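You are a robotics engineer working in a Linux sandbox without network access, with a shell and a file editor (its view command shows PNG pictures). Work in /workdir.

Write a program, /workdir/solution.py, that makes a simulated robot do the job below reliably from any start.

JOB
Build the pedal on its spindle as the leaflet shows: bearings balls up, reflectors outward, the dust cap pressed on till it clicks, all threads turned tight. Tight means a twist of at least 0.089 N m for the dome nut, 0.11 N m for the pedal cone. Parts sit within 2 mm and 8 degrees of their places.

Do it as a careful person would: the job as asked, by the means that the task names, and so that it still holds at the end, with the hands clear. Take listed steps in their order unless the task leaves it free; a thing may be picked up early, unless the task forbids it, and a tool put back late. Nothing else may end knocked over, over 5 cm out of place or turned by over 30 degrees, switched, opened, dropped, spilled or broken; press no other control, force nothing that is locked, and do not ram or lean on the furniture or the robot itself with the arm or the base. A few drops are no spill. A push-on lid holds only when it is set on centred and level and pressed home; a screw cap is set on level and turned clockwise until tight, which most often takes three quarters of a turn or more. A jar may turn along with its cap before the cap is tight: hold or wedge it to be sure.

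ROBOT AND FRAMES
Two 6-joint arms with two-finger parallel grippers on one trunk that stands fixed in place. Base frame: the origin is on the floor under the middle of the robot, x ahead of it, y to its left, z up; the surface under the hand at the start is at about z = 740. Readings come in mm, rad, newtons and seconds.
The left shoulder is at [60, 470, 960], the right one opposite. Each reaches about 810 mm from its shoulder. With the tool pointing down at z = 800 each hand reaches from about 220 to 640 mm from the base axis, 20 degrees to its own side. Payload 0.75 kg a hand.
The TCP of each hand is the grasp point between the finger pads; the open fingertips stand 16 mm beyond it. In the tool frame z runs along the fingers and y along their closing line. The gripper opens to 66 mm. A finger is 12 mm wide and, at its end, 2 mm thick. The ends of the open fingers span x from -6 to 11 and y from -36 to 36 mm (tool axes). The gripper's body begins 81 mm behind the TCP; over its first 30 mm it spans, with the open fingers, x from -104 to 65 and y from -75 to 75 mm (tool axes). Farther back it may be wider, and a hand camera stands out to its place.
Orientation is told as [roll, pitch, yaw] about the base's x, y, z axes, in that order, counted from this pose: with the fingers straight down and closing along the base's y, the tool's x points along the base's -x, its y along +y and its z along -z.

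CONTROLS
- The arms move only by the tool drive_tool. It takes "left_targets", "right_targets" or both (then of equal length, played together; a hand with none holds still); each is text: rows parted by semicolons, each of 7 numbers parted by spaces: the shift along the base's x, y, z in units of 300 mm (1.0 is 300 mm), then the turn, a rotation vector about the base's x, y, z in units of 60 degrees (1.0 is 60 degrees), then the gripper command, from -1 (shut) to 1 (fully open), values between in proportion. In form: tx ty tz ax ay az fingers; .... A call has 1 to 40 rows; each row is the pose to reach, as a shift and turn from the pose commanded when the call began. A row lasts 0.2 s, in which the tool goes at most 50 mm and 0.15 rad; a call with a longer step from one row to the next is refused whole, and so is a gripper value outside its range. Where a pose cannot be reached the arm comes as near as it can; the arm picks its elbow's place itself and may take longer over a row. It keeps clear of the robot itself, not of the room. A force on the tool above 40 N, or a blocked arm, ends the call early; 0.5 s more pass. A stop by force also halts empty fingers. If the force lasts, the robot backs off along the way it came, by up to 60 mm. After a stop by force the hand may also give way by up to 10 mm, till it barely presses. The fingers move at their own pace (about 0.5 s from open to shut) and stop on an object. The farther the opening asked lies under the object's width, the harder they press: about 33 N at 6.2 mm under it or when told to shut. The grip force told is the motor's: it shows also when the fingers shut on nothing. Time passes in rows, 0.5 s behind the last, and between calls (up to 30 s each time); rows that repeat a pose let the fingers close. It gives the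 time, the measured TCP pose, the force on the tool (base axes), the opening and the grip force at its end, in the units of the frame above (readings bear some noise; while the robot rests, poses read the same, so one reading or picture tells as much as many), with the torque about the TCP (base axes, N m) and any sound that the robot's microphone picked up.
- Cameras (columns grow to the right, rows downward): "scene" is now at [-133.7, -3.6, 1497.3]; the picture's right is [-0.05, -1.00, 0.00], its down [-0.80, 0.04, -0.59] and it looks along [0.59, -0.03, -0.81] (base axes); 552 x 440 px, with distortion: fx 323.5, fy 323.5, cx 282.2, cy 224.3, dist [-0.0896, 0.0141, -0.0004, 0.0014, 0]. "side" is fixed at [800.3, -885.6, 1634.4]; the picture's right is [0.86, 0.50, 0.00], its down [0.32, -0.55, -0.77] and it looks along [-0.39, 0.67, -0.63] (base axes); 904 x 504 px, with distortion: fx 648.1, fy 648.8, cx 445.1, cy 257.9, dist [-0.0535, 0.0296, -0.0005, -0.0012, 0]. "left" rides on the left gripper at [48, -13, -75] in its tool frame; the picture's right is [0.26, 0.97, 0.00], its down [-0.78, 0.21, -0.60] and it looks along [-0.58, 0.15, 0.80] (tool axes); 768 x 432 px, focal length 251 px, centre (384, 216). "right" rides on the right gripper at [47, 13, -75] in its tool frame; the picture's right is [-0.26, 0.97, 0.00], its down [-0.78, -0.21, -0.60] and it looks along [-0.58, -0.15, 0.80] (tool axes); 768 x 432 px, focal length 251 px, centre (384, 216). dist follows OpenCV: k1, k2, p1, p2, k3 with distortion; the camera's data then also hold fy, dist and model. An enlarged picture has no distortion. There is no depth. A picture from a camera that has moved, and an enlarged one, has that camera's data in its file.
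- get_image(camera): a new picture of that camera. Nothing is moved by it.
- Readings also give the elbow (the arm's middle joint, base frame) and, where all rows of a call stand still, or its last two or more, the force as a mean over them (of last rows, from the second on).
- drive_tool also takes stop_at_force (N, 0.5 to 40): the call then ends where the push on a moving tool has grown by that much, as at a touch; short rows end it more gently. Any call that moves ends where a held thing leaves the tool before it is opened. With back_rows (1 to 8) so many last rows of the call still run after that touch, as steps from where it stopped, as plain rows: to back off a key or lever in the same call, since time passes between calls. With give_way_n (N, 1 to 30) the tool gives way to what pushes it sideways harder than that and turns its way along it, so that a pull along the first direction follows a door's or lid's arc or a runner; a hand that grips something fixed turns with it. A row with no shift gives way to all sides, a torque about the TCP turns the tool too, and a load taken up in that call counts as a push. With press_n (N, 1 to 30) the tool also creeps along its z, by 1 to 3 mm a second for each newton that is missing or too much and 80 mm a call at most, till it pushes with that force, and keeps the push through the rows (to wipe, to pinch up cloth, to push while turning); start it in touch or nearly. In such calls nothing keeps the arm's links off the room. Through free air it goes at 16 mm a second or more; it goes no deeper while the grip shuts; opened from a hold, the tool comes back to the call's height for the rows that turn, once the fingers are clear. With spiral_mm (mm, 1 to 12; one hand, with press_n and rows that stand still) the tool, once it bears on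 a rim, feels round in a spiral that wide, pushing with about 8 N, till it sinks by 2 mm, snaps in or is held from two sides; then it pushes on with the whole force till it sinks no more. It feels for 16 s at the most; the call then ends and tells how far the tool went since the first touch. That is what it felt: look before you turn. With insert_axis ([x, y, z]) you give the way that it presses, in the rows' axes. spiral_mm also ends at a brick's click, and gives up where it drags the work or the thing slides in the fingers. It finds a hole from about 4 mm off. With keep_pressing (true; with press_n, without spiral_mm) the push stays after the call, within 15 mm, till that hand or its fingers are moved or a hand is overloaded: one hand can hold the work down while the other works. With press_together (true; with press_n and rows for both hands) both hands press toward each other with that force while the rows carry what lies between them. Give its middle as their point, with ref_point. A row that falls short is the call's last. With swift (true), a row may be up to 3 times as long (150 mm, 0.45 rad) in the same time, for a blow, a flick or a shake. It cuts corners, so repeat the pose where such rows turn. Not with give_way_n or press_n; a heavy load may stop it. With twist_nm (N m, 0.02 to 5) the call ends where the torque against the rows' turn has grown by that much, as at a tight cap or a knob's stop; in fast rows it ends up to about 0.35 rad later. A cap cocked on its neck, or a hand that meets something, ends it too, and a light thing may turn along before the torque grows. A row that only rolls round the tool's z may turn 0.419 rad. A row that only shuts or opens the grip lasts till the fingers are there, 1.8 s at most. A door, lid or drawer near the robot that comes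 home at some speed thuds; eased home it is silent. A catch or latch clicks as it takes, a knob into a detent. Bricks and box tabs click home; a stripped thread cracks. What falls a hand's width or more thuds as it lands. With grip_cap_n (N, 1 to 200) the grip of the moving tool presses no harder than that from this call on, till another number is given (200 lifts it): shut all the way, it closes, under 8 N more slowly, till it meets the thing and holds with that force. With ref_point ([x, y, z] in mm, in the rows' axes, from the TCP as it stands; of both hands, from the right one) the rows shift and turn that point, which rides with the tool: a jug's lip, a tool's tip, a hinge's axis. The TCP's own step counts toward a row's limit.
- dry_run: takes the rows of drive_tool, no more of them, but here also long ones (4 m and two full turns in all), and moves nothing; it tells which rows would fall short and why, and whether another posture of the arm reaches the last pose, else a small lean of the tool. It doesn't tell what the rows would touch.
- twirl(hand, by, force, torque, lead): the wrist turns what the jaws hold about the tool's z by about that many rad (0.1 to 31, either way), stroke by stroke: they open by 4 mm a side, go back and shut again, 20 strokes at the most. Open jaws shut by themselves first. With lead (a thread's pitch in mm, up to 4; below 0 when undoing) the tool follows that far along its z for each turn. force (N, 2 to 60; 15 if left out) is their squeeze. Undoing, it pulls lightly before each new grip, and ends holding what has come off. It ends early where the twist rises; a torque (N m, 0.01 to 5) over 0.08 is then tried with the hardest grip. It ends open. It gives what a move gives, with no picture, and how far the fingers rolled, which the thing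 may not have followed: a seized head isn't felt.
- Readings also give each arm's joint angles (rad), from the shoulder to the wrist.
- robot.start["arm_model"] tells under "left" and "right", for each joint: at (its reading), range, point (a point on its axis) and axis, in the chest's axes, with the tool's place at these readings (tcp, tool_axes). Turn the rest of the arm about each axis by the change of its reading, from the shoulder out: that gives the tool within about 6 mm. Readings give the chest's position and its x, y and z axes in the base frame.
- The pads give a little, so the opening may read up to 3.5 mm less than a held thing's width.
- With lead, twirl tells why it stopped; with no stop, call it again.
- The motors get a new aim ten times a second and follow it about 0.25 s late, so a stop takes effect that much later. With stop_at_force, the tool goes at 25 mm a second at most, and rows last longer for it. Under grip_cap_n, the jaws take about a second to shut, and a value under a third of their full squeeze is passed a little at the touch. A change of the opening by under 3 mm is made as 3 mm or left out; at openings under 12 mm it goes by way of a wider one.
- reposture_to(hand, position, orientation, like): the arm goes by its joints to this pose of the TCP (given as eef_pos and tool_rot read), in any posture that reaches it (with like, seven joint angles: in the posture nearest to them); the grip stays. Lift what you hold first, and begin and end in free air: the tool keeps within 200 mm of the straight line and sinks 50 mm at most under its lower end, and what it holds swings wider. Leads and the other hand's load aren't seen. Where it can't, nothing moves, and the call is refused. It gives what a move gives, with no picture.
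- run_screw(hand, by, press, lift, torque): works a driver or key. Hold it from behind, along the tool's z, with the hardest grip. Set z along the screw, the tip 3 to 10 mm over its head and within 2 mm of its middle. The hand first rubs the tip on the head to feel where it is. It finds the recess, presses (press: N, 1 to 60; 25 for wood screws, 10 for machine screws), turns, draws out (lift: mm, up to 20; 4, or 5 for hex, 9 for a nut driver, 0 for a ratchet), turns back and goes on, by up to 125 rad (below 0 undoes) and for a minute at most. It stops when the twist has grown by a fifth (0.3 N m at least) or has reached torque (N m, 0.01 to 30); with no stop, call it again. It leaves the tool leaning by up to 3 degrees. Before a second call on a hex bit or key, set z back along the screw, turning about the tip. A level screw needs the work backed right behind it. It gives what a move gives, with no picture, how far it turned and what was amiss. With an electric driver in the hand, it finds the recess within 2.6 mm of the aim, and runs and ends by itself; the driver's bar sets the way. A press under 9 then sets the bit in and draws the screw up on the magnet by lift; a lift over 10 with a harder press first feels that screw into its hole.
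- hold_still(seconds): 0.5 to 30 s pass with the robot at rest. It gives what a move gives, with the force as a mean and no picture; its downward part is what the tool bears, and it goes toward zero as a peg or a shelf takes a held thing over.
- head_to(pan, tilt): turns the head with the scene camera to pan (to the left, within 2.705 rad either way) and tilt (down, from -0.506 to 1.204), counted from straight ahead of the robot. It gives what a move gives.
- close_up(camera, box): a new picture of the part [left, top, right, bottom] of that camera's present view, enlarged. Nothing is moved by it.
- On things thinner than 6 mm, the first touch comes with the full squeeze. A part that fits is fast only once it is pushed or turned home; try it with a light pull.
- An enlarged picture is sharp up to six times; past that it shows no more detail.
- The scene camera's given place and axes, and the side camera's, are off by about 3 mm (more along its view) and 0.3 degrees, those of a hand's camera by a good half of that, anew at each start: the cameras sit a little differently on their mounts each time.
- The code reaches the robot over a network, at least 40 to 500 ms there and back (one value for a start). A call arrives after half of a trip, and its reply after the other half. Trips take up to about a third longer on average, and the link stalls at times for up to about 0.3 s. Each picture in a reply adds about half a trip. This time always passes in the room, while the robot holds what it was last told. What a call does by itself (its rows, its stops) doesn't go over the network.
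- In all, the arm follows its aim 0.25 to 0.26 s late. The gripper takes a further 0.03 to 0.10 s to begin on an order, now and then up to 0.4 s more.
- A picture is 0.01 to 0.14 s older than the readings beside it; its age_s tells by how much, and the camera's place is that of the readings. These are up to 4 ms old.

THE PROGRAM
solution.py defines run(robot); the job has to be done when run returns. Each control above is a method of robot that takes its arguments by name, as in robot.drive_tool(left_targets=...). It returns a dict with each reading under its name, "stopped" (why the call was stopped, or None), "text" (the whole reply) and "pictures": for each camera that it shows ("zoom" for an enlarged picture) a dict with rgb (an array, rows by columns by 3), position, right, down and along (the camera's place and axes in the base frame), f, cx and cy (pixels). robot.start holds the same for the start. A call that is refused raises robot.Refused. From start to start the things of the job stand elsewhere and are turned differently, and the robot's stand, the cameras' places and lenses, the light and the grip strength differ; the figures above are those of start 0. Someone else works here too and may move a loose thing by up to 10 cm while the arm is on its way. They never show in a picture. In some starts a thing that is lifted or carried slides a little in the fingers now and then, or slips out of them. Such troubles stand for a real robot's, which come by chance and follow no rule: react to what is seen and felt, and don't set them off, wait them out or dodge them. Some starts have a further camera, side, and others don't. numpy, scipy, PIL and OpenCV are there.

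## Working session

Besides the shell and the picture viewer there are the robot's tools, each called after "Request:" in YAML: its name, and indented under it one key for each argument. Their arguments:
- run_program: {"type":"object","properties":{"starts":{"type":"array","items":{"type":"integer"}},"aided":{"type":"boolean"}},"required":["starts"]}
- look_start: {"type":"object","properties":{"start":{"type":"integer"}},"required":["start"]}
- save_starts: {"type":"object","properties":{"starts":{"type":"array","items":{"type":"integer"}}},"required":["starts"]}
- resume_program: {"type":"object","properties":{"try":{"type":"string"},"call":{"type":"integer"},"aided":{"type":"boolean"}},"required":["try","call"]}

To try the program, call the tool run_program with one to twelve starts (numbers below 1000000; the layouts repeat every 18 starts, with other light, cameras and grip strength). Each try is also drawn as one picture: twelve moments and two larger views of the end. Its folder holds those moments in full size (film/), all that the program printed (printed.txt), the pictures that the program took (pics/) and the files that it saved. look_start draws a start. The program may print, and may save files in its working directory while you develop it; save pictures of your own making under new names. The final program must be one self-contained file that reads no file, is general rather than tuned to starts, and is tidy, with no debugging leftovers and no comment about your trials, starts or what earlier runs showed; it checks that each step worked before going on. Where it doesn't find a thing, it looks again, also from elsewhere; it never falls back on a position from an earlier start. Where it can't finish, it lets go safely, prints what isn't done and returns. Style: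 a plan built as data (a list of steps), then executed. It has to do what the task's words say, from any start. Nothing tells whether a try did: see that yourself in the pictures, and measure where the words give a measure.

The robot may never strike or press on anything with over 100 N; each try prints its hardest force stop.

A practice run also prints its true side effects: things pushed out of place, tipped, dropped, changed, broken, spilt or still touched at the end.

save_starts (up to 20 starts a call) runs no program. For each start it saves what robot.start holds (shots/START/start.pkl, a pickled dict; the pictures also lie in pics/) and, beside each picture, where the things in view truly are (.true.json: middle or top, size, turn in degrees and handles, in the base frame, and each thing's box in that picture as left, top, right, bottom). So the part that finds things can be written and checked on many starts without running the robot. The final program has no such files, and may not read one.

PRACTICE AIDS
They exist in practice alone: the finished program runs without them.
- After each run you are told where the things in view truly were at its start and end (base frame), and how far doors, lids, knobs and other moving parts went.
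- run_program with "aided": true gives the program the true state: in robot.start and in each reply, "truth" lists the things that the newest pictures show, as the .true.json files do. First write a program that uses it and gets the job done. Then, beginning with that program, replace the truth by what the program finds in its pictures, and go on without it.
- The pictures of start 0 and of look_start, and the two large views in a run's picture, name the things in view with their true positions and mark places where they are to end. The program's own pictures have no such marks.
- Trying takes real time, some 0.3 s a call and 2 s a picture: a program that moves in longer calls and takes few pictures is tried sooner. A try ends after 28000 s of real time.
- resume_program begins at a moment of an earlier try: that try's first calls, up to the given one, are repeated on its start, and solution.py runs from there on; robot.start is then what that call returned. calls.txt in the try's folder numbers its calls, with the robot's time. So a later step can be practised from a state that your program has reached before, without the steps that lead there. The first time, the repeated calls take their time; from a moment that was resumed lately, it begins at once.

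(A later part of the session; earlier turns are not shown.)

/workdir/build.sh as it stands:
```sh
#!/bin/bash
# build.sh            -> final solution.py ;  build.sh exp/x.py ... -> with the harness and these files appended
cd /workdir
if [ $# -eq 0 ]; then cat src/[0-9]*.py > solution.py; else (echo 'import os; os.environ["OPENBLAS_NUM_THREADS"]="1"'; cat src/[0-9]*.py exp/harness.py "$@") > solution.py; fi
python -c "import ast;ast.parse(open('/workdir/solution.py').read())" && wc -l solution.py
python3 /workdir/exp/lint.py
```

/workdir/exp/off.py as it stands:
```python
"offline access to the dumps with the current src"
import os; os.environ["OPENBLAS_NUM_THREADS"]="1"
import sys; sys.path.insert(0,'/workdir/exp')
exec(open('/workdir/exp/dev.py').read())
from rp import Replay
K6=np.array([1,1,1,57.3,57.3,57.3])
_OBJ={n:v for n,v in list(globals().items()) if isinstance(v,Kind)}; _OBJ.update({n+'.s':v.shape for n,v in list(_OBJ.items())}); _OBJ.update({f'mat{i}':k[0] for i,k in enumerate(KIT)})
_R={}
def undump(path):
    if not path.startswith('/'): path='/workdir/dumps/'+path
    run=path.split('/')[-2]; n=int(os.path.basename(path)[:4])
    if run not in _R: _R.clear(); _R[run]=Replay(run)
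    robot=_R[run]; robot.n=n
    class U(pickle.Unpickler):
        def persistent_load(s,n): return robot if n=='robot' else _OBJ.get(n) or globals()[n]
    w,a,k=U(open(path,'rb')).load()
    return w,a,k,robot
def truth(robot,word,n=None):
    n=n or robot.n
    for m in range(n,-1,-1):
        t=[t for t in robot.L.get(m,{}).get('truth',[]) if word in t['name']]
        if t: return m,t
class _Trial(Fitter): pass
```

```bash
cd /workdir/exp && time timeout 500 python3 p5.py 14 8 2>&1 | tail -30; cat harness.py trace.py e10.py
```

```text
reflector fail 0/14 cpu 57 (411,50,133)D0D0D0l13l0


# ================= development harness
import os as _os, pickle as _pickle, time as _time, sys as _sys
START = int(_os.getcwd().split('start')[-1]) if 'start' in _os.getcwd() else -1
_T0 = _time.time()
np.set_printoptions(suppress=True, linewidth=200, precision=2)
cv2.setNumThreads(1)
def say(*a):
    with open('say.txt', 'a') as f: print(f'[{Rec.n}]', *a, file=f)
class Rec:
    n = since = 0
    truth = []
    def __init__(s, robot):
        s._r = robot; s.start = robot.start; s.Refused = robot.Refused; s._rec('start', {}, robot.start)
    def _rec(s, name, kw, r):
        e = {k: v for k, v in r.items() if k != 'pictures'}; e.update(call=name, kw=kw, n=Rec.n, real=_time.time() - _T0, cpu=_time.process_time())
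        e['pics'] = {c: {**{k: v for k, v in p.items() if k != 'rgb'}, 'png': cv2.imencode('.jpg', p['rgb'], [cv2.IMWRITE_JPEG_QUALITY, 93, cv2.IMWRITE_JPEG_SAMPLING_FACTOR, cv2.IMWRITE_JPEG_SAMPLING_FACTOR_444])[1]} for c, p in r.get('pictures', {}).items()}
        if 'truth' in r: Rec.truth = r['truth']
        with open('log.pkl', 'ab') as f: _pickle.dump(e, f)
    def __getattr__(s, name):
        def call(**kw):
            if _os.path.exists('STOP') or _os.path.exists('/workdir/STOP'): raise KeyError('stopped by hand')
            if _time.time() - _T0 > 10000 or Rec.n - Rec.since > 750: raise KeyError('out of real time')
            r = getattr(s._r, name)(**kw); Rec.n += 1; s._rec(name, kw, r)
            odd = [l for l in r['text'].split('\n') if not l.startswith(('left', 'right', 'time_s', 'chest', 'head', 'stops so far'))] if name not in ('get_image', 'close_up') else []
            if odd: say('  !', name, ' | '.join(odd)[:400])
            return r
        return call

# ---- tracing (development only)
import traceback as _tb
K6=np.array([1,1,1,57.3,57.3,57.3])
def _f(v,n=1): return '['+' '.join(f'{x:.{n}f}' for x in np.ravel(v))+']'
def _hs(h): return f"lean{np.degrees(np.arccos(min(1,-h[2,2])))*(1 if h[2,0]<=0 else -1):.0f} az{np.degrees(np.arctan2(-h[0,1],h[1,1])):.0f}"
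def _tr(part,frame):
    c=[t for t in Rec.truth if part.name.split()[-1] in t['name']]
    if not c: return ''
    t=min(c,key=lambda t:norm(t['centre']-carry(frame,part.shape.bounds[0]))); j=[u for u in Rec.truth if 'spindle' in u['name']]
    return 'TRUE '+_f(np.array(t['centre'])-([*j[0]['centre'][:2],740] if j else 0),0)+f" tilt {t['tilt']} yaw {wrap(t['yaw']-(j[0]['yaw'] if j else 0),360):.0f}"
def _wrap(cls,name,before=None,after=None):
    fn=getattr(cls,name)
    def w(self,*a,**k):
        st=before(self,*a,**k) if before else None
        r=fn(self,*a,**k)
        if after: after(self,r,st,*a,**k)
        return r
    setattr(cls,name,w)
def _draw(sight,bodies,others,tag,k=-1):
    p=sight.pictures[k]; im=cv2.cvtColor(p.rgb,cv2.COLOR_RGB2BGR)
    for b in bodies:
        for u in sight.samples(b,p,[*bodies,*others])[1]: cv2.circle(im,tuple(int(v) for v in np.round(u*16)),14,(0,255,0),-1,cv2.LINE_AA,4)
    _os.makedirs('ov',exist_ok=True); cv2.imwrite(f'ov/{Rec.n:04d}_{tag}.jpg',im,[1,80])
def _look(b,sight,h0,arm,anchor,*a,**k):
    say(f' look {anchor.name or "mat"} {anchor.support:.2f}',_f(difference(arm.hand,h0)*K6)); _draw(sight,[anchor],b.bodies(),'w',0)
_wrap(Bench,'look',lambda b,arm,*a,**k:arm.hand,_look)
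def _refit(b,r,st,sight,part,*a,**k):
    say(f'  refit {part.name} {r.support:.2f}',_f(difference(r.pose,part.pose)*K6)); _draw(sight,[r],b.bodies(part),'r')
_wrap(Bench,'refit',None,_refit)
def _match(b,r,st,part,sight,*a,**k):
    say(f'  match {part.name} {r.support:.2f}',_f(r.place,0),f'tilt {tilt_of(r.pose)/DEG:.0f}'); _draw(sight,[r],b.bodies(part),'m'+part.name[:3])
_wrap(Bench,'match',None,_match)
_so=settle_on
def settle_on(sight,bodies,mover,others=(),**k):
    p=mover.pose; r=_so(sight,bodies,mover,others,**k)
    if norm(sight.pose[:3,3])<150:
        say(f'  inhand {getattr(mover,"name","mount")} {r:.2f}',_f(difference(mover.pose,p)*K6),'at',_f(mover.pose[:3,3])); _draw(sight,bodies,others,'h')
    return r
def _plan(p,m,t,*a,**k):
    if m: say(f'PLAN {p.part.name}: {m.arm.name} w{m.grip.width} pitch{m.pitch/DEG:.0f} pick {_hs(p.part.pose@m.hold)} put {_hs(m.goal@m.hold)} at {_f(m.goal[:3,3],0)} final={m.final} cost {m.cost:.1f} cpu {_time.process_time()-t:.1f}')
for _n in('next_move','towing','putting_away','dragging'): _wrap(Planner,_n,lambda *a,**k:_time.process_time(),_plan)
_wrap(Arm,'settle',lambda *a,**k:Rec.n,lambda arm,r,n,goal,point=(0,0,FINGER_TIP),*a,**k:say(f'  settle {Rec.n-n}',_f(arm.miss(goal,point)*K6)))
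_wrap(Arm,'glide',None,lambda arm,r,n,goal,*a,**k:say('  glide',_f(arm.miss(goal,(0,0,12))*K6),'F',_f(arm.read('wrist_force'),0),arm.gap,*([f"push {-k['push'][2]:.0f} z {carry(arm.hand,(3.5,0,16.5))[2]-740:.1f}"] if 'push' in k else [])))
_wrap(Arm,'set_fingers',lambda arm,*a,**k:arm.hand,lambda arm,r,h,o,**k:say(f'  fingers {o:.1f} -> {arm.gap} {arm.read("gripper_force")}N',_f(difference(arm.hand,h)*K6)))
_wrap(Fitter,'inspect',None,lambda w,seat,st,*a,**k:say('  >> off seat',_f(difference(w.arm.hand@w.arm.load.pose,w.seat)*K6),'gates',[round(g.z-w.step.z,1) for g in w.step.gates],_tr(w.arm.part,w.arm.hand@w.arm.load.pose)))
_wrap(Worker,'travel',lambda *a:_time.process_time(),lambda w,r,t,goal:say('  travel',_f(goal[:3,3],0),'miss',_f(w.arm.miss(goal,(0,0,0))*K6,0),f'cpu {_time.process_time()-t:.1f}'))
_wrap(Arm,'go_home',None,lambda arm,r,st:say('  bands',_f(arm.bands.errors*1e3)))
_wrap(Fitter,'unseated',None,lambda w,r,st,h:say(f'  SEATED {r:.1f} from {h:.0f}',w.part.name,f'{w.part.support:.2f}',_f(difference(w.part.pose,w.seat)*K6),_tr(w.part,w.part.pose)))
_wrap(Fitter,'push_down',None,lambda w,r,st,goal,*a:say('  NOTE pushed',_f(w.arm.miss(goal,(0,0,16))*K6),_f(w.arm.read('wrist_force'),0)))
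_wrap(Arm,'roll',None,lambda arm,r,st,angle,*a,**k:say(f'  roll {angle:.2f} q6 {arm.q[5]:.3f} tw {arm.twist:.2f}',arm.gap,r or ''))
def _trouble(self,msg): Exception.__init__(self,msg); say('TROUBLE',msg)
Trouble.__init__=_trouble
class _P(_pickle.Pickler):
    def persistent_id(s,o):
        if isinstance(o,Rec): return 'robot'
        if isinstance(o,type) and globals().get(o.__name__) is o and o.__module__==Body.__module__: return o.__name__
        return _IDS.get(id(o))
_OBJ={n:v for n,v in list(globals().items()) if isinstance(v,Kind)}; _OBJ.update({n+'.s':v.shape for n,v in list(_OBJ.items())}); _OBJ.update({f'mat{i}':k[0] for i,k in enumerate(KIT)}); _IDS={id(v):n for n,v in _OBJ.items()}
def snapshot(bench,tag):
    Rec.since=Rec.n
    for l in [bench.lens]+[a.lens for a in bench.arms]: l.rgb=l.light=l.tensor=None
    for a in bench.arms: a.reply={k:v for k,v in a.reply.items() if k!='pictures'}
    with open(f'snap_{Rec.n}.pkl','wb') as f: _P(f).dump((bench,tag,Rec.n))
    say(f'===== {tag} {PLAN[tag].title} real {_time.time()-_T0:.0f} cpu {_time.process_time():.0f}')
def restore(robot,path):
    class U(_pickle.Unpickler):
        def persistent_load(s,n): return robot if n=='robot' else _OBJ.get(n) or globals()[n]
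    bench,tag,Rec.n=U(open('/workdir/runs/'+path,'rb')).load(); return bench,tag
_wrap(Worker,'carry_out',lambda w:snapshot(w.bench,PLAN.index(w.step)))
_wrap(Fitter,'recover',lambda w,a:say('RECOVER',a,_tr(w.part,w.part.pose)))
_wrap(Worker,'put_down',lambda w:w.arm.part,lambda w,r,part:say('  PUT',_f(part.place,0),f'tilt {tilt_of(part.pose)/DEG:.0f}',_tr(part,part.pose)))
def _track(b,r,st): say('TRACK',*[_f(difference(l.pose,p)[[0,1,5]]*[1,1,57.3],0) for l,p in zip([b.jig,*b.ground.mats],st)],'jig at',_f(b.jig.place[:2],0),f'{yaw_of(b.jig.pose)/DEG:.0f}',[(t['centre'][:2],t['yaw']) for t in Rec.truth if 'spindle' in t['name']],_SUP[-6:])
_SUP=[]
_wrap(Finder,'refine',None,lambda f,r,st,*a,**k:_SUP.append(round(float(r.support),2)))
_wrap(Bench,'track_landmarks',lambda b:[_SUP.clear()]and[l.pose for l in [b.jig,*b.ground.mats]],_track)
_print=print
def print(*a,**k):
    if 'file' not in k:
        say('PRINT',*a)
        if _sys.exc_info()[0] not in (None,Trouble): say(_tb.format_exc())
    _print(*a,**k)
_wrap(Screwer,'turn_home',None,lambda w,r,st:say('  NOTE turn_home',r,f'turns {w.turns:.2f}',_tr(w.part,w.part.pose)))
_wrap(Screwer,'stroke',None,lambda w,r,st:say('  stroke',bool(r),f'turns {w.turns:.2f}',_f(w.offset),_tr(w.part,w.part.pose)))
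_wrap(Screwer,'tighten',None,lambda w,r,st:say('  NOTE tighten',r,f'{w.arm.twist:.2f}',_tr(w.part,w.part.pose)))
_run=run
def run(robot):
    try: _run(Rec(robot))
    except Exception: say(_tb.format_exc())
real	0m57.490s
user	0m57.308s
sys	0m0.144s
```

```bash
cd /workdir && rm -f STOP && ./build.sh exp/trace.py exp/e10.py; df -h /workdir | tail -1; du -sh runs
```

```text
2780 solution.py
/dev/vda        252G   18G   64G  22% /
15G	runs
```

Request:
run_program:
  starts: [108,109,110,111,112,113,115,117,119,121,123,124]
  aided: true

```text
start 108: the program ran to its end; ended at 1430 s after 1202 calls; force stops 0; side effects: none; picture: runs/044_start108/film.png
truly, at the start (base frame, mm): pedal spindle middle [371.0, -68.0, 805.0], turned -86.0 degrees; blue seal middle [313.0, -188.0, 758.0], turned -95.0 degrees; pedal bearing middle [308.0, -245.0, 760.0], turned -95.0 degrees; studded end plate middle [484.0, 87.0, 789.0], turned -7.0 degrees; pedal barrel middle [431.0, 136.0, 782.0], turned 151.0 degrees; rubber tread block middle [378.0, 132.0, 782.0], turned 58.0 degrees; amber reflector middle [418.0, -334.0, 779.0], turned -95.0 degrees; rubber tread block middle [484.0, 163.0, 782.0], turned -27.0 degrees; amber reflector middle [413.0, -382.0, 779.0], turned -95.0 degrees; outer end plate middle [379.0, 280.0, 762.0], turned -99.0 degrees; pedal washer middle [303.0, -305.0, 759.0], turned -95.0 degrees; pedal washer middle [298.0, -359.0, 759.0], turned -95.0 degrees; pedal bearing middle [362.0, -305.0, 760.0], turned -95.0 degrees; dome nut middle [369.0, -272.0, 756.0], turned -50.0 degrees; dome nut middle [376.0, -228.0, 756.0], turned -180.0 degrees; pedal cone middle [358.0, -175.0, 753.0], turned 104.0 degrees
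truly, at the end (base frame, mm): pedal spindle middle [301.0, -17.0, 805.0], turned -85.0 degrees; blue seal middle [301.0, -17.0, 775.0], turned -84.0 degrees; pedal bearing middle [301.0, -17.0, 780.0], turned -84.0 degrees; studded end plate middle [301.0, -17.0, 822.0], turned -86.0 degrees; pedal barrel middle [301.0, -17.0, 818.0], turned 122.0 degrees; rubber tread block middle [304.0, -50.0, 818.0], turned -86.0 degrees; amber reflector middle [304.0, -59.0, 821.0], turned -86.0 degrees; rubber tread block middle [299.0, 16.0, 818.0], turned 95.0 degrees; amber reflector middle [298.0, 23.0, 821.0], turned -85.0 degrees; outer end plate middle [301.0, -17.0, 855.0], turned -87.0 degrees; pedal washer middle [303.0, -49.0, 855.0], turned -71.0 degrees; pedal washer middle [299.0, 15.0, 855.0], turned 155.0 degrees; pedal bearing middle [301.0, -17.0, 858.0], turned -55.0 degrees; dome nut middle [299.0, 15.0, 863.0], turned 16.0 degrees; dome nut middle [304.0, -49.0, 863.0], turned -87.0 degrees; pedal cone middle [301.0, -17.0, 865.0], turned -129.0 degrees
fit the barrel: the barrel is not in its seat
The pedal is built.

start 109: the program ran to its end; ended at 1729 s after 1441 calls; force stops 3, the hardest at 40 N; side effects: none; picture: runs/044_start109/film.png
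truly, at the start (base frame, mm): pedal spindle middle [522.0, -14.0, 805.0], turned -58.0 degrees; blue seal middle [370.0, -141.0, 758.0], turned -102.0 degrees; pedal bearing middle [358.0, -197.0, 760.0], turned -102.0 degrees; studded end plate middle [642.0, 215.0, 785.0], turned -9.0 degrees; pedal barrel middle [528.0, 149.0, 782.0], turned -177.0 degrees; rubber tread block middle [509.0, 237.0, 782.0], turned 75.0 degrees; amber reflector middle [457.0, -298.0, 779.0], turned -102.0 degrees; rubber tread block middle [473.0, 177.0, 782.0], turned -170.0 degrees; amber reflector middle [447.0, -345.0, 779.0], turned -102.0 degrees; outer end plate middle [479.0, 298.0, 762.0], turned -104.0 degrees; pedal washer middle [346.0, -255.0, 759.0], turned -102.0 degrees; pedal washer middle [335.0, -309.0, 759.0], turned -102.0 degrees; pedal bearing middle [405.0, -262.0, 760.0], turned -102.0 degrees; dome nut middle [456.0, -229.0, 756.0], turned 90.0 degrees; dome nut middle [400.0, -203.0, 756.0], turned -46.0 degrees; pedal cone middle [310.0, -201.0, 744.0], turned -75.0 degrees
truly, at the end (base frame, mm): pedal spindle middle [338.0, -8.0, 805.0], turned -52.0 degrees; blue seal middle [338.0, -8.0, 775.0], turned -77.0 degrees; pedal bearing middle [338.0, -8.0, 780.0], turned -83.0 degrees; studded end plate middle [338.0, -8.0, 822.0], turned -53.0 degrees; pedal barrel middle [338.0, -8.0, 818.0], turned 160.0 degrees; rubber tread block middle [318.0, 18.0, 818.0], turned 129.0 degrees; amber reflector middle [363.0, -41.0, 821.0], turned -54.0 degrees; rubber tread block middle [358.0, -34.0, 818.0], turned -54.0 degrees; amber reflector middle [313.0, 25.0, 821.0], turned -51.0 degrees; outer end plate middle [338.0, -8.0, 855.0], turned -53.0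 degrees; pedal washer middle [358.0, -33.0, 855.0], turned -87.0 degrees; pedal washer middle [319.0, 18.0, 855.0], turned -85.0 degrees; pedal bearing middle [338.0, -8.0, 857.0], turned -82.0 degrees; dome nut middle [358.0, -33.0, 863.0], turned -115.0 degrees; dome nut middle [319.0, 17.0, 863.0], turned 64.0 degrees; pedal cone middle [338.0, -8.0, 865.0], turned 113.0 degrees
The pedal is built.

start 110: the program ran to its end; ended at 2006 s after 1604 calls; force stops 2, the hardest at 43 N; side effects: none; picture: runs/044_start110/film.png
truly, at the start (base frame, mm): pedal spindle middle [525.0, -39.0, 805.0], turned 69.0 degrees; blue seal middle [378.0, -158.0, 758.0], turned -101.0 degrees; pedal bearing middle [367.0, -214.0, 760.0], turned -101.0 degrees; studded end plate middle [614.0, 316.0, 791.0], turned 103.0 degrees; pedal barrel middle [532.0, 225.0, 782.0], turned -135.0 degrees; rubber tread block middle [571.0, 128.0, 782.0], turned 143.0 degrees; amber reflector middle [467.0, -315.0, 779.0], turned -101.0 degrees; rubber tread block middle [527.0, 165.0, 782.0], turned -44.0 degrees; amber reflector middle [458.0, -362.0, 779.0], turned -101.0 degrees; outer end plate middle [503.0, 286.0, 762.0], turned -106.0 degrees; pedal washer middle [356.0, -273.0, 759.0], turned -101.0 degrees; pedal washer middle [346.0, -327.0, 759.0], turned -101.0 degrees; pedal bearing middle [415.0, -279.0, 760.0], turned -101.0 degrees; dome nut middle [461.0, -233.0, 756.0], turned 105.0 degrees; dome nut middle [493.0, -278.0, 756.0], turned 17.0 degrees; pedal cone middle [301.0, -326.0, 750.0], turned 81.0 degrees
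truly, at the end (base frame, mm): pedal spindle middle [312.0, -4.0, 805.0], turned 64.0 degrees; blue seal middle [312.0, -4.0, 775.0], turned -85.0 degrees; pedal bearing middle [312.0, -3.0, 780.0], turned -83.0 degrees; studded end plate middle [312.0, -4.0, 822.0], turned 64.0 degrees; pedal barrel middle [312.0, -3.0, 818.0], turned -160.0 degrees; rubber tread block middle [326.0, 26.0, 818.0], turned 66.0 degrees; amber reflector middle [329.0, 34.0, 821.0], turned -115.0 degrees; rubber tread block middle [297.0, -34.0, 818.0], turned -116.0 degrees; amber reflector middle [294.0, -41.0, 821.0], turned -117.0 degrees; outer end plate middle [312.0, -3.0, 855.0], turned -117.0 degrees; pedal washer middle [326.0, 25.0, 855.0], turned -47.0 degrees; pedal washer middle [298.0, -32.0, 855.0], turned -52.0 degrees; pedal bearing middle [312.0, -4.0, 857.0], turned -58.0 degrees; dome nut middle [326.0, 25.0, 863.0], turned -139.0 degrees; dome nut middle [297.0, -32.0, 863.0], turned 87.0 degrees; pedal cone middle [312.0, -4.0, 865.0], turned 136.0 degrees
bring the jig within reach: the jig is not where it was
screw on the cone: the cone would not turn tight
The pedal is built.

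start 111: the program ran to its end; ended at 1566 s after 1270 calls; force stops 0; side effects: none; picture: runs/044_start111/film.png
truly, at the start (base frame, mm): pedal spindle middle [457.0, -59.0, 805.0], turned 179.0 degrees; blue seal middle [443.0, -171.0, 758.0], turned -83.0 degrees; pedal bearing middle [450.0, -228.0, 760.0], turned -83.0 degrees; studded end plate middle [610.0, 89.0, 780.0], turned 79.0 degrees; pedal barrel middle [408.0, 196.0, 782.0], turned -152.0 degrees; rubber tread block middle [476.0, 241.0, 782.0], turned -8.0 degrees; amber reflector middle [576.0, -293.0, 779.0], turned -83.0 degrees; rubber tread block middle [465.0, 166.0, 782.0], turned -40.0 degrees; amber reflector middle [582.0, -340.0, 779.0], turned -83.0 degrees; outer end plate middle [384.0, 292.0, 762.0], turned -81.0 degrees; pedal washer middle [458.0, -287.0, 759.0], turned -83.0 degrees; pedal washer middle [464.0, -342.0, 759.0], turned -83.0 degrees; pedal bearing middle [515.0, -275.0, 760.0], turned -83.0 degrees; dome nut middle [510.0, -185.0, 756.0], turned 15.0 degrees; dome nut middle [545.0, -262.0, 756.0], turned -175.0 degrees; pedal cone middle [512.0, -393.0, 744.0], turned -77.0 degrees
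truly, at the end (base frame, mm): pedal spindle middle [348.0, -12.0, 805.0], turned -179.0 degrees; blue seal middle [348.0, -12.0, 775.0], turned -59.0 degrees; pedal bearing middle [348.0, -13.0, 780.0], turned -59.0 degrees; studded end plate middle [348.0, -12.0, 822.0], turned 2.0 degrees; pedal barrel middle [348.0, -12.0, 818.0], turned 159.0 degrees; rubber tread block middle [381.0, -12.0, 818.0], turned 3.0 degrees; amber reflector middle [307.0, -14.0, 821.0], turned -177.0 degrees; rubber tread block middle [315.0, -13.0, 818.0], turned -177.0 degrees; amber reflector middle [389.0, -11.0, 821.0], turned -178.0 degrees; outer end plate middle [348.0, -12.0, 855.0], turned -179.0 degrees; pedal washer middle [315.0, -14.0, 855.0], turned -53.0 degrees; pedal washer middle [380.0, -12.0, 855.0], turned -75.0 degrees; pedal bearing middle [348.0, -12.0, 858.0], turned -59.0 degrees; dome nut middle [380.0, -11.0, 863.0], turned 52.0 degrees; dome nut middle [316.0, -13.0, 863.0], turned -104.0 degrees; pedal cone middle [348.0, -12.0, 865.0], turned 13.0 degrees
The pedal is built.

start 112: the program ran to its end; ended at 1597 s after 1322 calls; force stops 0; side effects: none; picture: runs/044_start112/film.png
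truly, at the start (base frame, mm): pedal spindle middle [434.0, -35.0, 805.0], turned 154.0 degrees; blue seal middle [324.0, -164.0, 758.0], turned -88.0 degrees; pedal bearing middle [326.0, -221.0, 760.0], turned -88.0 degrees; studded end plate middle [518.0, 292.0, 785.0], turned 149.0 degrees; pedal barrel middle [387.0, 261.0, 782.0], turned 116.0 degrees; rubber tread block middle [377.0, 174.0, 782.0], turned -156.0 degrees; amber reflector middle [446.0, -296.0, 779.0], turned -88.0 degrees; rubber tread block middle [334.0, 132.0, 782.0], turned -90.0 degrees; amber reflector middle [448.0, -344.0, 779.0], turned -88.0 degrees; outer end plate middle [335.0, 289.0, 762.0], turned -90.0 degrees; pedal washer middle [328.0, -281.0, 759.0], turned -88.0 degrees; pedal washer middle [330.0, -336.0, 759.0], turned -88.0 degrees; pedal bearing middle [387.0, -273.0, 760.0], turned -88.0 degrees; dome nut middle [460.0, -244.0, 756.0], turned 164.0 degrees; dome nut middle [359.0, -177.0, 756.0], turned 33.0 degrees; pedal cone middle [296.0, -386.0, 750.0], turned -67.0 degrees
truly, at the end (base frame, mm): pedal spindle middle [329.0, 9.0, 805.0], turned 155.0 degrees; blue seal middle [329.0, 9.0, 775.0], turned -85.0 degrees; pedal bearing middle [329.0, 9.0, 780.0], turned -86.0 degrees; studded end plate middle [329.0, 9.0, 822.0], turned 155.0 degrees; pedal barrel middle [329.0, 10.0, 818.0], turned 92.0 degrees; rubber tread block middle [359.0, -5.0, 818.0], turned -26.0 degrees; amber reflector middle [292.0, 27.0, 821.0], turned -23.0 degrees; rubber tread block middle [299.0, 24.0, 818.0], turned 156.0 degrees; amber reflector middle [366.0, -9.0, 821.0], turned -28.0 degrees; outer end plate middle [329.0, 10.0, 855.0], turned 155.0 degrees; pedal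 washer middle [300.0, 23.0, 855.0], turned -51.0 degrees; pedal washer middle [358.0, -4.0, 855.0], turned 34.0 degrees; pedal bearing middle [329.0, 10.0, 857.0], turned -54.0 degrees; dome nut middle [358.0, -4.0, 863.0], turned -131.0 degrees; dome nut middle [300.0, 23.0, 863.0], turned 120.0 degrees; pedal cone middle [329.0, 9.0, 865.0], turned 90.0 degrees
The pedal is built.

start 113: the program ran to its end; ended at 1801 s after 1443 calls; force stops 0; side effects: none; picture: runs/044_start113/film.png
truly, at the start (base frame, mm): pedal spindle middle [477.0, 121.0, 805.0], turned -22.0 degrees; blue seal middle [467.0, -68.0, 758.0], turned -77.0 degrees; pedal bearing middle [480.0, -123.0, 760.0], turned -77.0 degrees; studded end plate middle [584.0, 470.0, 785.0], turned 47.0 degrees; pedal barrel middle [491.0, 278.0, 782.0], turned 11.0 degrees; rubber tread block middle [499.0, 322.0, 782.0], turned -117.0 degrees; amber reflector middle [612.0, -175.0, 779.0], turned -77.0 degrees; rubber tread block middle [464.0, 371.0, 782.0], turned 103.0 degrees; amber reflector middle [623.0, -221.0, 779.0], turned -77.0 degrees; outer end plate middle [411.0, 428.0, 762.0], turned -81.0 degrees; pedal washer middle [494.0, -182.0, 759.0], turned -77.0 degrees; pedal washer middle [506.0, -235.0, 759.0], turned -77.0 degrees; pedal bearing middle [550.0, -163.0, 760.0], turned -77.0 degrees; dome nut middle [579.0, -138.0, 756.0], turned -100.0 degrees; dome nut middle [522.0, -92.0, 756.0], turned 27.0 degrees; pedal cone middle [608.0, -269.0, 750.0], turned 7.0 degrees
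truly, at the end (base frame, mm): pedal spindle middle [441.0, 115.0, 805.0], turned -21.0 degrees; blue seal middle [441.0, 115.0, 775.0], turned -112.0 degrees; pedal bearing middle [441.0, 115.0, 780.0], turned -23.0 degrees; studded end plate middle [440.0, 115.0, 822.0], turned -22.0 degrees; pedal barrel middle [441.0, 115.0, 818.0], turned -16.0 degrees; rubber tread block middle [410.0, 128.0, 818.0], turned 156.0 degrees; amber reflector middle [478.0, 99.0, 821.0], turned -23.0 degrees; rubber tread block middle [471.0, 102.0, 818.0], turned -23.0 degrees; amber reflector middle [403.0, 131.0, 821.0], turned -24.0 degrees; outer end plate middle [441.0, 115.0, 855.0], turned -22.0 degrees; pedal washer middle [471.0, 103.0, 855.0], turned -115.0 degrees; pedal washer middle [411.0, 127.0, 855.0], turned -81.0 degrees; pedal bearing middle [441.0, 115.0, 857.0], turned -81.0 degrees; dome nut middle [411.0, 127.0, 863.0], turned -53.0 degrees; dome nut middle [470.0, 103.0, 863.0], turned 116.0 degrees; pedal cone middle [441.0, 115.0, 865.0], turned -117.0 degrees
The pedal is built.

start 115: the program ran to its end; ended at 1706 s after 1420 calls; force stops 0; side effects: none; picture: runs/044_start115/film.png
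truly, at the start (base frame, mm): pedal spindle middle [443.0, 10.0, 805.0], turned -102.0 degrees; blue seal middle [403.0, -135.0, 758.0], turned -87.0 degrees; pedal bearing middle [406.0, -192.0, 760.0], turned -87.0 degrees; studded end plate middle [605.0, 296.0, 749.0], turned -80.0 degrees; pedal barrel middle [453.0, 211.0, 782.0], turned 36.0 degrees; rubber tread block middle [450.0, 271.0, 782.0], turned -88.0 degrees; amber reflector middle [526.0, -266.0, 779.0], turned -87.0 degrees; rubber tread block middle [447.0, 159.0, 782.0], turned 27.0 degrees; amber reflector middle [529.0, -314.0, 779.0], turned -87.0 degrees; outer end plate middle [400.0, 314.0, 762.0], turned -90.0 degrees; pedal washer middle [408.0, -252.0, 759.0], turned -87.0 degrees; pedal washer middle [411.0, -307.0, 759.0], turned -87.0 degrees; pedal bearing middle [467.0, -244.0, 760.0], turned -87.0 degrees; dome nut middle [521.0, -227.0, 756.0], turned -28.0 degrees; dome nut middle [470.0, -126.0, 756.0], turned -26.0 degrees; pedal cone middle [546.0, -354.0, 749.0], turned -13.0 degrees
truly, at the end (base frame, mm): pedal spindle middle [325.0, -11.0, 805.0], turned -111.0 degrees; blue seal middle [325.0, -11.0, 775.0], turned -80.0 degrees; pedal bearing middle [325.0, -11.0, 780.0], turned -51.0 degrees; studded end plate middle [324.0, -12.0, 822.0], turned -112.0 degrees; pedal barrel middle [325.0, -11.0, 818.0], turned 22.0 degrees; rubber tread block middle [312.0, -43.0, 818.0], turned -116.0 degrees; amber reflector middle [308.0, -50.0, 821.0], turned -116.0 degrees; rubber tread block middle [337.0, 19.0, 818.0], turned 67.0 degrees; amber reflector middle [340.0, 26.0, 821.0], turned -113.0 degrees; outer end plate middle [325.0, -11.0, 855.0], turned -112.0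 degrees; pedal washer middle [313.0, -41.0, 855.0], turned -35.0 degrees; pedal washer middle [336.0, 19.0, 855.0], turned -81.0 degrees; pedal bearing middle [325.0, -12.0, 857.0], turned -51.0 degrees; dome nut middle [312.0, -41.0, 863.0], turned 137.0 degrees; dome nut middle [337.0, 18.0, 862.0], turned -13.0 degrees; pedal cone middle [325.0, -11.0, 865.0], turned -127.0 degrees
The pedal is built.

start 117: the program ran to its end; ended at 2175 s after 1376 calls; force stops 1, the hardest at 40 N; side effects: none; picture: runs/044_start117/film.png
truly, at the start (base frame, mm): pedal spindle middle [426.0, -55.0, 805.0], turned -82.0 degrees; blue seal middle [415.0, -218.0, 758.0], turned -87.0 degrees; pedal bearing middle [418.0, -275.0, 760.0], turned -87.0 degrees; studded end plate middle [609.0, 245.0, 791.0], turned 147.0 degrees; pedal barrel middle [531.0, 97.0, 782.0], turned 73.0 degrees; rubber tread block middle [465.0, 154.0, 782.0], turned 87.0 degrees; amber reflector middle [539.0, -348.0, 779.0], turned -87.0 degrees; rubber tread block middle [560.0, 151.0, 782.0], turned 74.0 degrees; amber reflector middle [542.0, -396.0, 779.0], turned -87.0 degrees; outer end plate middle [469.0, 243.0, 762.0], turned -93.0 degrees; pedal washer middle [422.0, -335.0, 759.0], turned -87.0 degrees; pedal washer middle [425.0, -390.0, 759.0], turned -87.0 degrees; pedal bearing middle [480.0, -326.0, 760.0], turned -87.0 degrees; dome nut middle [459.0, -233.0, 756.0], turned 115.0 degrees; dome nut middle [477.0, -265.0, 756.0], turned -87.0 degrees; pedal cone middle [422.0, -440.0, 750.0], turned -68.0 degrees
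truly, at the end (base frame, mm): pedal spindle middle [352.0, -30.0, 805.0], turned -76.0 degrees; blue seal middle [352.0, -30.0, 775.0], turned -76.0 degrees; pedal bearing middle [352.0, -30.0, 780.0], turned -46.0 degrees; studded end plate middle [352.0, -30.0, 822.0], turned 103.0 degrees; pedal barrel middle [352.0, -30.0, 818.0], turned 47.0 degrees; rubber tread block middle [360.0, -62.0, 818.0], turned -77.0 degrees; amber reflector middle [361.0, -70.0, 821.0], turned -77.0 degrees; rubber tread block middle [344.0, 2.0, 818.0], turned 104.0 degrees; amber reflector middle [342.0, 9.0, 821.0], turned -76.0 degrees; outer end plate middle [352.0, -30.0, 855.0], turned -77.0 degrees; pedal washer middle [360.0, -61.0, 855.0], turned -53.0 degrees; pedal washer middle [345.0, 1.0, 855.0], turned -66.0 degrees; pedal bearing middle [352.0, -30.0, 857.0], turned -48.0 degrees; dome nut middle [345.0, 1.0, 863.0], turned -156.0 degrees; dome nut middle [360.0, -61.0, 863.0], turned 32.0 degrees; pedal cone middle [352.0, -30.0, 865.0], turned 59.0 degrees
The pedal is built.

start 119: the program ran to its end; ended at 2367 s after 1555 calls; force stops 0; side effects: none; picture: runs/044_start119/film.png
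truly, at the start (base frame, mm): pedal spindle middle [419.0, 78.0, 805.0], turned 149.0 degrees; blue seal middle [334.0, -64.0, 758.0], turned -92.0 degrees; pedal bearing middle [332.0, -120.0, 760.0], turned -92.0 degrees; studded end plate middle [557.0, 352.0, 780.0], turned 87.0 degrees; pedal barrel middle [483.0, 234.0, 782.0], turned 73.0 degrees; rubber tread block middle [426.0, 345.0, 782.0], turned -78.0 degrees; amber reflector middle [446.0, -205.0, 779.0], turned -92.0 degrees; rubber tread block middle [415.0, 233.0, 782.0], turned 4.0 degrees; amber reflector middle [444.0, -253.0, 779.0], turned -92.0 degrees; outer end plate middle [373.0, 380.0, 762.0], turned -92.0 degrees; pedal washer middle [330.0, -180.0, 759.0], turned -92.0 degrees; pedal washer middle [328.0, -235.0, 759.0], turned -92.0 degrees; pedal bearing middle [389.0, -178.0, 760.0], turned -92.0 degrees; dome nut middle [467.0, -112.0, 756.0], turned -75.0 degrees; dome nut middle [406.0, -129.0, 756.0], turned 63.0 degrees; pedal cone middle [338.0, -286.0, 750.0], turned -4.0 degrees
truly, at the end (base frame, mm): pedal spindle middle [419.0, 79.0, 805.0], turned 149.0 degrees; blue seal middle [419.0, 79.0, 775.0], turned -94.0 degrees; pedal bearing middle [419.0, 79.0, 780.0], turned -94.0 degrees; studded end plate middle [418.0, 79.0, 822.0], turned -32.0 degrees; pedal barrel middle [419.0, 79.0, 818.0], turned 37.0 degrees; rubber tread block middle [391.0, 96.0, 818.0], turned 146.0 degrees; amber reflector middle [384.0, 101.0, 821.0], turned -35.0 degrees; rubber tread block middle [446.0, 61.0, 818.0], turned -32.0 degrees; amber reflector middle [453.0, 58.0, 821.0], turned -32.0 degrees; outer end plate middle [419.0, 79.0, 855.0], turned -32.0 degrees; pedal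 washer middle [391.0, 95.0, 855.0], turned 2.0 degrees; pedal washer middle [446.0, 62.0, 855.0], turned 19.0 degrees; pedal bearing middle [419.0, 79.0, 857.0], turned -2.0 degrees; dome nut middle [446.0, 62.0, 863.0], turned 139.0 degrees; dome nut middle [391.0, 96.0, 863.0], turned 175.0 degrees; pedal cone middle [419.0, 79.0, 865.0], turned -2.0 degrees
The pedal is built.

start 121: the program ran to its end; ended at 2519 s after 1551 calls; force stops 4, the hardest at 40 N; side effects: none; picture: runs/044_start121/film.png
truly, at the start (base frame, mm): pedal spindle middle [454.0, 6.0, 805.0], turned -137.0 degrees; blue seal middle [372.0, -154.0, 758.0], turned -88.0 degrees; pedal bearing middle [374.0, -211.0, 760.0], turned -88.0 degrees; studded end plate middle [551.0, 288.0, 785.0], turned -144.0 degrees; pedal barrel middle [369.0, 160.0, 782.0], turned 86.0 degrees; rubber tread block middle [432.0, 166.0, 782.0], turned 6.0 degrees; amber reflector middle [493.0, -288.0, 779.0], turned -88.0 degrees; rubber tread block middle [491.0, 162.0, 782.0], turned -2.0 degrees; amber reflector middle [494.0, -336.0, 779.0], turned -88.0 degrees; outer end plate middle [377.0, 300.0, 762.0], turned -88.0 degrees; pedal washer middle [375.0, -271.0, 759.0], turned -88.0 degrees; pedal washer middle [377.0, -326.0, 759.0], turned -88.0 degrees; pedal bearing middle [434.0, -265.0, 760.0], turned -88.0 degrees; dome nut middle [498.0, -254.0, 756.0], turned 27.0 degrees; dome nut middle [453.0, -218.0, 756.0], turned 127.0 degrees; pedal cone middle [509.0, -392.0, 744.0], turned -31.0 degrees
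truly, at the end (base frame, mm): pedal spindle middle [316.0, -8.0, 805.0], turned -139.0 degrees; blue seal middle [316.0, -8.0, 775.0], turned -79.0 degrees; pedal bearing middle [315.0, -8.0, 780.0], turned -88.0 degrees; studded end plate middle [315.0, -8.0, 822.0], turned -140.0 degrees; pedal barrel middle [315.0, -8.0, 818.0], turned 72.0 degrees; rubber tread block middle [340.0, 13.0, 818.0], turned 42.0 degrees; amber reflector middle [283.0, -35.0, 821.0], turned -139.0 degrees; rubber tread block middle [290.0, -29.0, 818.0], turned -139.0 degrees; amber reflector middle [346.0, 19.0, 821.0], turned -137.0 degrees; outer end plate middle [315.0, -8.0, 855.0], turned -140.0 degrees; pedal washer middle [291.0, -29.0, 855.0], turned -43.0 degrees; pedal washer middle [339.0, 13.0, 855.0], turned 57.0 degrees; pedal bearing middle [315.0, -8.0, 857.0], turned -54.0 degrees; dome nut middle [291.0, -29.0, 863.0], turned 96.0 degrees; dome nut middle [340.0, 13.0, 863.0], turned 177.0 degrees; pedal cone middle [316.0, -8.0, 865.0], turned -71.0 degrees
screw on the cone: the cone would not turn tight
The pedal is built.

start 123: the program ran to its end; ended at 712 s after 608 calls; force stops 0; side effects: none; picture: runs/044_start123/film.png
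truly, at the start (base frame, mm): pedal spindle middle [347.0, 144.0, 805.0], turned 162.0 degrees; blue seal middle [300.0, -7.0, 758.0], turned -83.0 degrees; pedal bearing middle [307.0, -64.0, 760.0], turned -83.0 degrees; studded end plate middle [455.0, 235.0, 749.0], turned -133.0 degrees; pedal barrel middle [314.0, 356.0, 782.0], turned 128.0 degrees; rubber tread block middle [372.0, 407.0, 782.0], turned -64.0 degrees; amber reflector middle [433.0, -129.0, 779.0], turned -83.0 degrees; rubber tread block middle [319.0, 403.0, 782.0], turned 53.0 degrees; amber reflector middle [439.0, -176.0, 779.0], turned -83.0 degrees; outer end plate middle [246.0, 451.0, 762.0], turned -85.0 degrees; pedal washer middle [314.0, -123.0, 759.0], turned -83.0 degrees; pedal washer middle [321.0, -178.0, 759.0], turned -83.0 degrees; pedal bearing middle [372.0, -111.0, 760.0], turned -83.0 degrees; dome nut middle [428.0, 5.0, 756.0], turned 124.0 degrees; dome nut middle [445.0, -80.0, 756.0], turned 59.0 degrees; pedal cone middle [359.0, 19.0, 753.0], turned -177.0 degrees
truly, at the end (base frame, mm): pedal spindle middle [347.0, 144.0, 805.0], turned 162.0 degrees; blue seal middle [347.0, 144.0, 775.0], turned -80.0 degrees; pedal bearing middle [346.0, 144.0, 780.0], turned -80.0 degrees; studded end plate middle [347.0, 144.0, 823.0], turned 161.0 degrees; pedal barrel middle [347.0, 144.0, 818.0], turned 108.0 degrees; rubber tread block middle [315.0, 155.0, 818.0], turned 161.0 degrees; amber reflector middle [307.0, 158.0, 821.0], turned 161.0 degrees; rubber tread block middle [378.0, 133.0, 818.0], turned -19.0 degrees; amber reflector middle [239.0, 16.0, 742.0], turned -92.0 degrees; outer end plate middle [246.0, 451.0, 762.0], turned -85.0 degrees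; pedal washer middle [314.0, -123.0, 759.0], turned -83.0 degrees; pedal washer middle [321.0, -178.0, 759.0], turned -83.0 degrees; pedal bearing middle [372.0, -111.0, 760.0], turned -83.0 degrees; dome nut middle [428.0, 5.0, 756.0], turned 125.0 degrees; dome nut middle [445.0, -80.0, 756.0], turned 59.0 degrees; pedal cone middle [359.0, 19.0, 753.0], turned -177.0 degrees
fit the studded plate: the studded plate is not where it was
fit the second reflector: the reflector is not where it was
fit the second reflector: right hand out of reach, approached as far as the arm can
fit the second reflector: right hand out of reach, approached as far as the arm can
fit the second reflector: right hand out of reach, approached as far as the arm can
fit the second reflector: right hand out of reach, approached as far as the arm can
fit the second reflector: right hand out of reach, approached as far as the arm can
fit the second reflector: right hand out of reach, approached as far as the arm can
Not done: fit the second reflector; fit the outer plate; fit the first washer; fit the second washer; screw on the first dome nut; screw on the second dome nut; fit the outer bearing; screw on the cone; press on the dust cap

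start 124: the program ran to its end; ended at 1584 s after 1270 calls; force stops 0; side effects: none; picture: runs/044_start124/film.png
truly, at the start (base frame, mm): pedal spindle middle [390.0, -68.0, 805.0], turned -143.0 degrees; blue seal middle [256.0, -224.0, 758.0], turned -92.0 degrees; pedal bearing middle [254.0, -281.0, 760.0], turned -92.0 degrees; studded end plate middle [435.0, 170.0, 789.0], turned 159.0 degrees; pedal barrel middle [350.0, 194.0, 782.0], turned -119.0 degrees; rubber tread block middle [322.0, 148.0, 782.0], turned -51.0 degrees; amber reflector middle [368.0, -366.0, 779.0], turned -92.0 degrees; rubber tread block middle [420.0, 112.0, 782.0], turned 42.0 degrees; amber reflector middle [366.0, -414.0, 779.0], turned -92.0 degrees; outer end plate middle [308.0, 254.0, 762.0], turned -95.0 degrees; pedal washer middle [252.0, -341.0, 759.0], turned -92.0 degrees; pedal washer middle [249.0, -396.0, 759.0], turned -92.0 degrees; pedal bearing middle [311.0, -339.0, 760.0], turned -92.0 degrees; dome nut middle [324.0, -306.0, 756.0], turned 162.0 degrees; dome nut middle [301.0, -232.0, 756.0], turned -118.0 degrees; pedal cone middle [345.0, -444.0, 753.0], turned 34.0 degrees
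truly, at the end (base frame, mm): pedal spindle middle [300.0, -21.0, 805.0], turned -143.0 degrees; blue seal middle [300.0, -21.0, 775.0], turned -113.0 degrees; pedal bearing middle [300.0, -22.0, 780.0], turned -114.0 degrees; studded end plate middle [299.0, -22.0, 822.0], turned -144.0 degrees; pedal barrel middle [300.0, -21.0, 818.0], turned -141.0 degrees; rubber tread block middle [273.0, -41.0, 818.0], turned -143.0 degrees; amber reflector middle [266.0, -46.0, 821.0], turned -143.0 degrees; rubber tread block middle [326.0, -2.0, 818.0], turned 37.0 degrees; amber reflector middle [333.0, 2.0, 821.0], turned -143.0 degrees; outer end plate middle [300.0, -21.0, 855.0], turned -144.0 degrees; pedal washer middle [274.0, -40.0, 855.0], turned -51.0 degrees; pedal washer middle [326.0, -3.0, 855.0], turned -145.0 degrees; pedal bearing middle [300.0, -21.0, 857.0], turned -113.0 degrees; dome nut middle [325.0, -3.0, 863.0], turned -124.0 degrees; dome nut middle [274.0, -41.0, 863.0], turned 22.0 degrees; pedal cone middle [300.0, -21.0, 865.0], turned -139.0 degrees
The pedal is built.
```

```bash
cd /workdir; grep -n "=====\|TROUBLE\|PLAN\|RECOVER" runs/044_start123/say.txt | cut -c1-200 | tail -50
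```

```text
1:[0] ===== 0 find the parts real 0 cpu 1
25:[16] ===== 1 bring the jig within reach real 144 cpu 31
27:[17] ===== 2 fit the seal real 145 cpu 32
28:[17] PLAN seal: left w24.0 pitch0 pick lean-0 az-53 put lean-0 az-48 at [347 145 774] final=True cost 2.3 cpu 1.5
114:[91] ===== 3 fit the inner bearing real 228 cpu 38
115:[91] PLAN bearing: left w20.9 pitch10 pick lean10 az-53 put lean10 az-48 at [347 145 777] final=True cost 1.7 cpu 0.7
186:[164] ===== 4 fit the studded plate real 310 cpu 42
187:[164] PLAN studded plate: left w5.9 pitch80 pick lean-19 az-43 put lean52 az-120 at [483 120 747] final=False cost 8.4 cpu 2.8
213:[189] TROUBLE the studded plate is not where it was
215:[189] RECOVER 1 TRUE [136 -24 40] tilt 0 yaw -12
222:[197] PLAN studded plate: left w5.9 pitch5 pick lean5 az-120 put lean5 az-108 at [347 145 782] final=True cost 0.6 cpu 0.1
292:[264] ===== 5 fit the barrel real 431 cpu 63
293:[264] PLAN barrel: left w17.9 pitch0 pick lean-0 az-30 put lean-0 az-48 at [347 145 785] final=True cost 0.3 cpu 0.3
343:[306] ===== 6 fit the first tread block real 475 cpu 66
344:[306] PLAN tread block: left w24.0 pitch10 pick lean10 az116 put lean10 az-18 at [317 155 785] final=True cost 0.9 cpu 0.1
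389:[350] ===== 7 fit the second tread block real 527 cpu 69
390:[350] PLAN tread block: left w24.0 pitch0 pick lean0 az52 put lean-0 az-18 at [378 135 785] final=True cost 0.5 cpu 0.0
447:[400] ===== 8 fit the first reflector real 604 cpu 73
448:[400] PLAN reflector: left w12.7 pitch-40 pick lean-40 az95 put lean-40 az-18 at [308 158 791] final=True cost 4.9 cpu 0.1
495:[438] ===== 9 fit the second reflector real 656 cpu 75
496:[438] PLAN reflector: right w12.7 pitch5 pick lean5 az94 put lean5 az90 at [260 50 740] final=False cost 2.5 cpu 2.3
523:[466] TROUBLE the reflector is not where it was
525:[466] RECOVER 1 TRUE [-108 -128 2] tilt 90 yaw 106
532:[477] PLAN reflector: right w12.7 pitch90 pick lean0 az88 put lean0 az118 at [344 -116 751] final=False cost 6.2 cpu 4.2
544:[488] TROUBLE right hand out of reach, approached as far as the arm can
546:[488] RECOVER 2 TRUE [-108 -128 2] tilt 90 yaw 106
554:[500] PLAN reflector: right w12.7 pitch90 pick lean0 az88 put lean0 az118 at [344 -116 751] final=False cost 6.2 cpu 4.2
564:[508] TROUBLE right hand out of reach, approached as far as the arm can
566:[508] RECOVER 3 TRUE [-108 -128 2] tilt 90 yaw 106
578:[524] PLAN reflector: right w12.7 pitch90 pick lean0 az88 put lean0 az118 at [344 -117 751] final=False cost 6.2 cpu 4.1
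590:[535] TROUBLE right hand out of reach, approached as far as the arm can
592:[535] RECOVER 4 TRUE [-108 -128 2] tilt 90 yaw 106
600:[547] PLAN reflector: right w12.7 pitch90 pick lean0 az88 put lean0 az118 at [344 -117 751] final=False cost 6.2 cpu 4.0
610:[555] TROUBLE right hand out of reach, approached as far as the arm can
612:[555] RECOVER 5 TRUE [-108 -128 2] tilt 90 yaw 106
620:[567] PLAN reflector: right w12.7 pitch90 pick lean0 az88 put lean0 az118 at [344 -117 751] final=False cost 6.2 cpu 4.1
630:[575] TROUBLE right hand out of reach, approached as far as the arm can
632:[575] RECOVER 6 TRUE [-108 -128 2] tilt 90 yaw 106
644:[591] PLAN reflector: right w12.7 pitch90 pick lean0 az88 put lean0 az118 at [344 -117 751] final=False cost 6.2 cpu 4.3
658:[604] TROUBLE right hand out of reach, approached as far as the arm can
```

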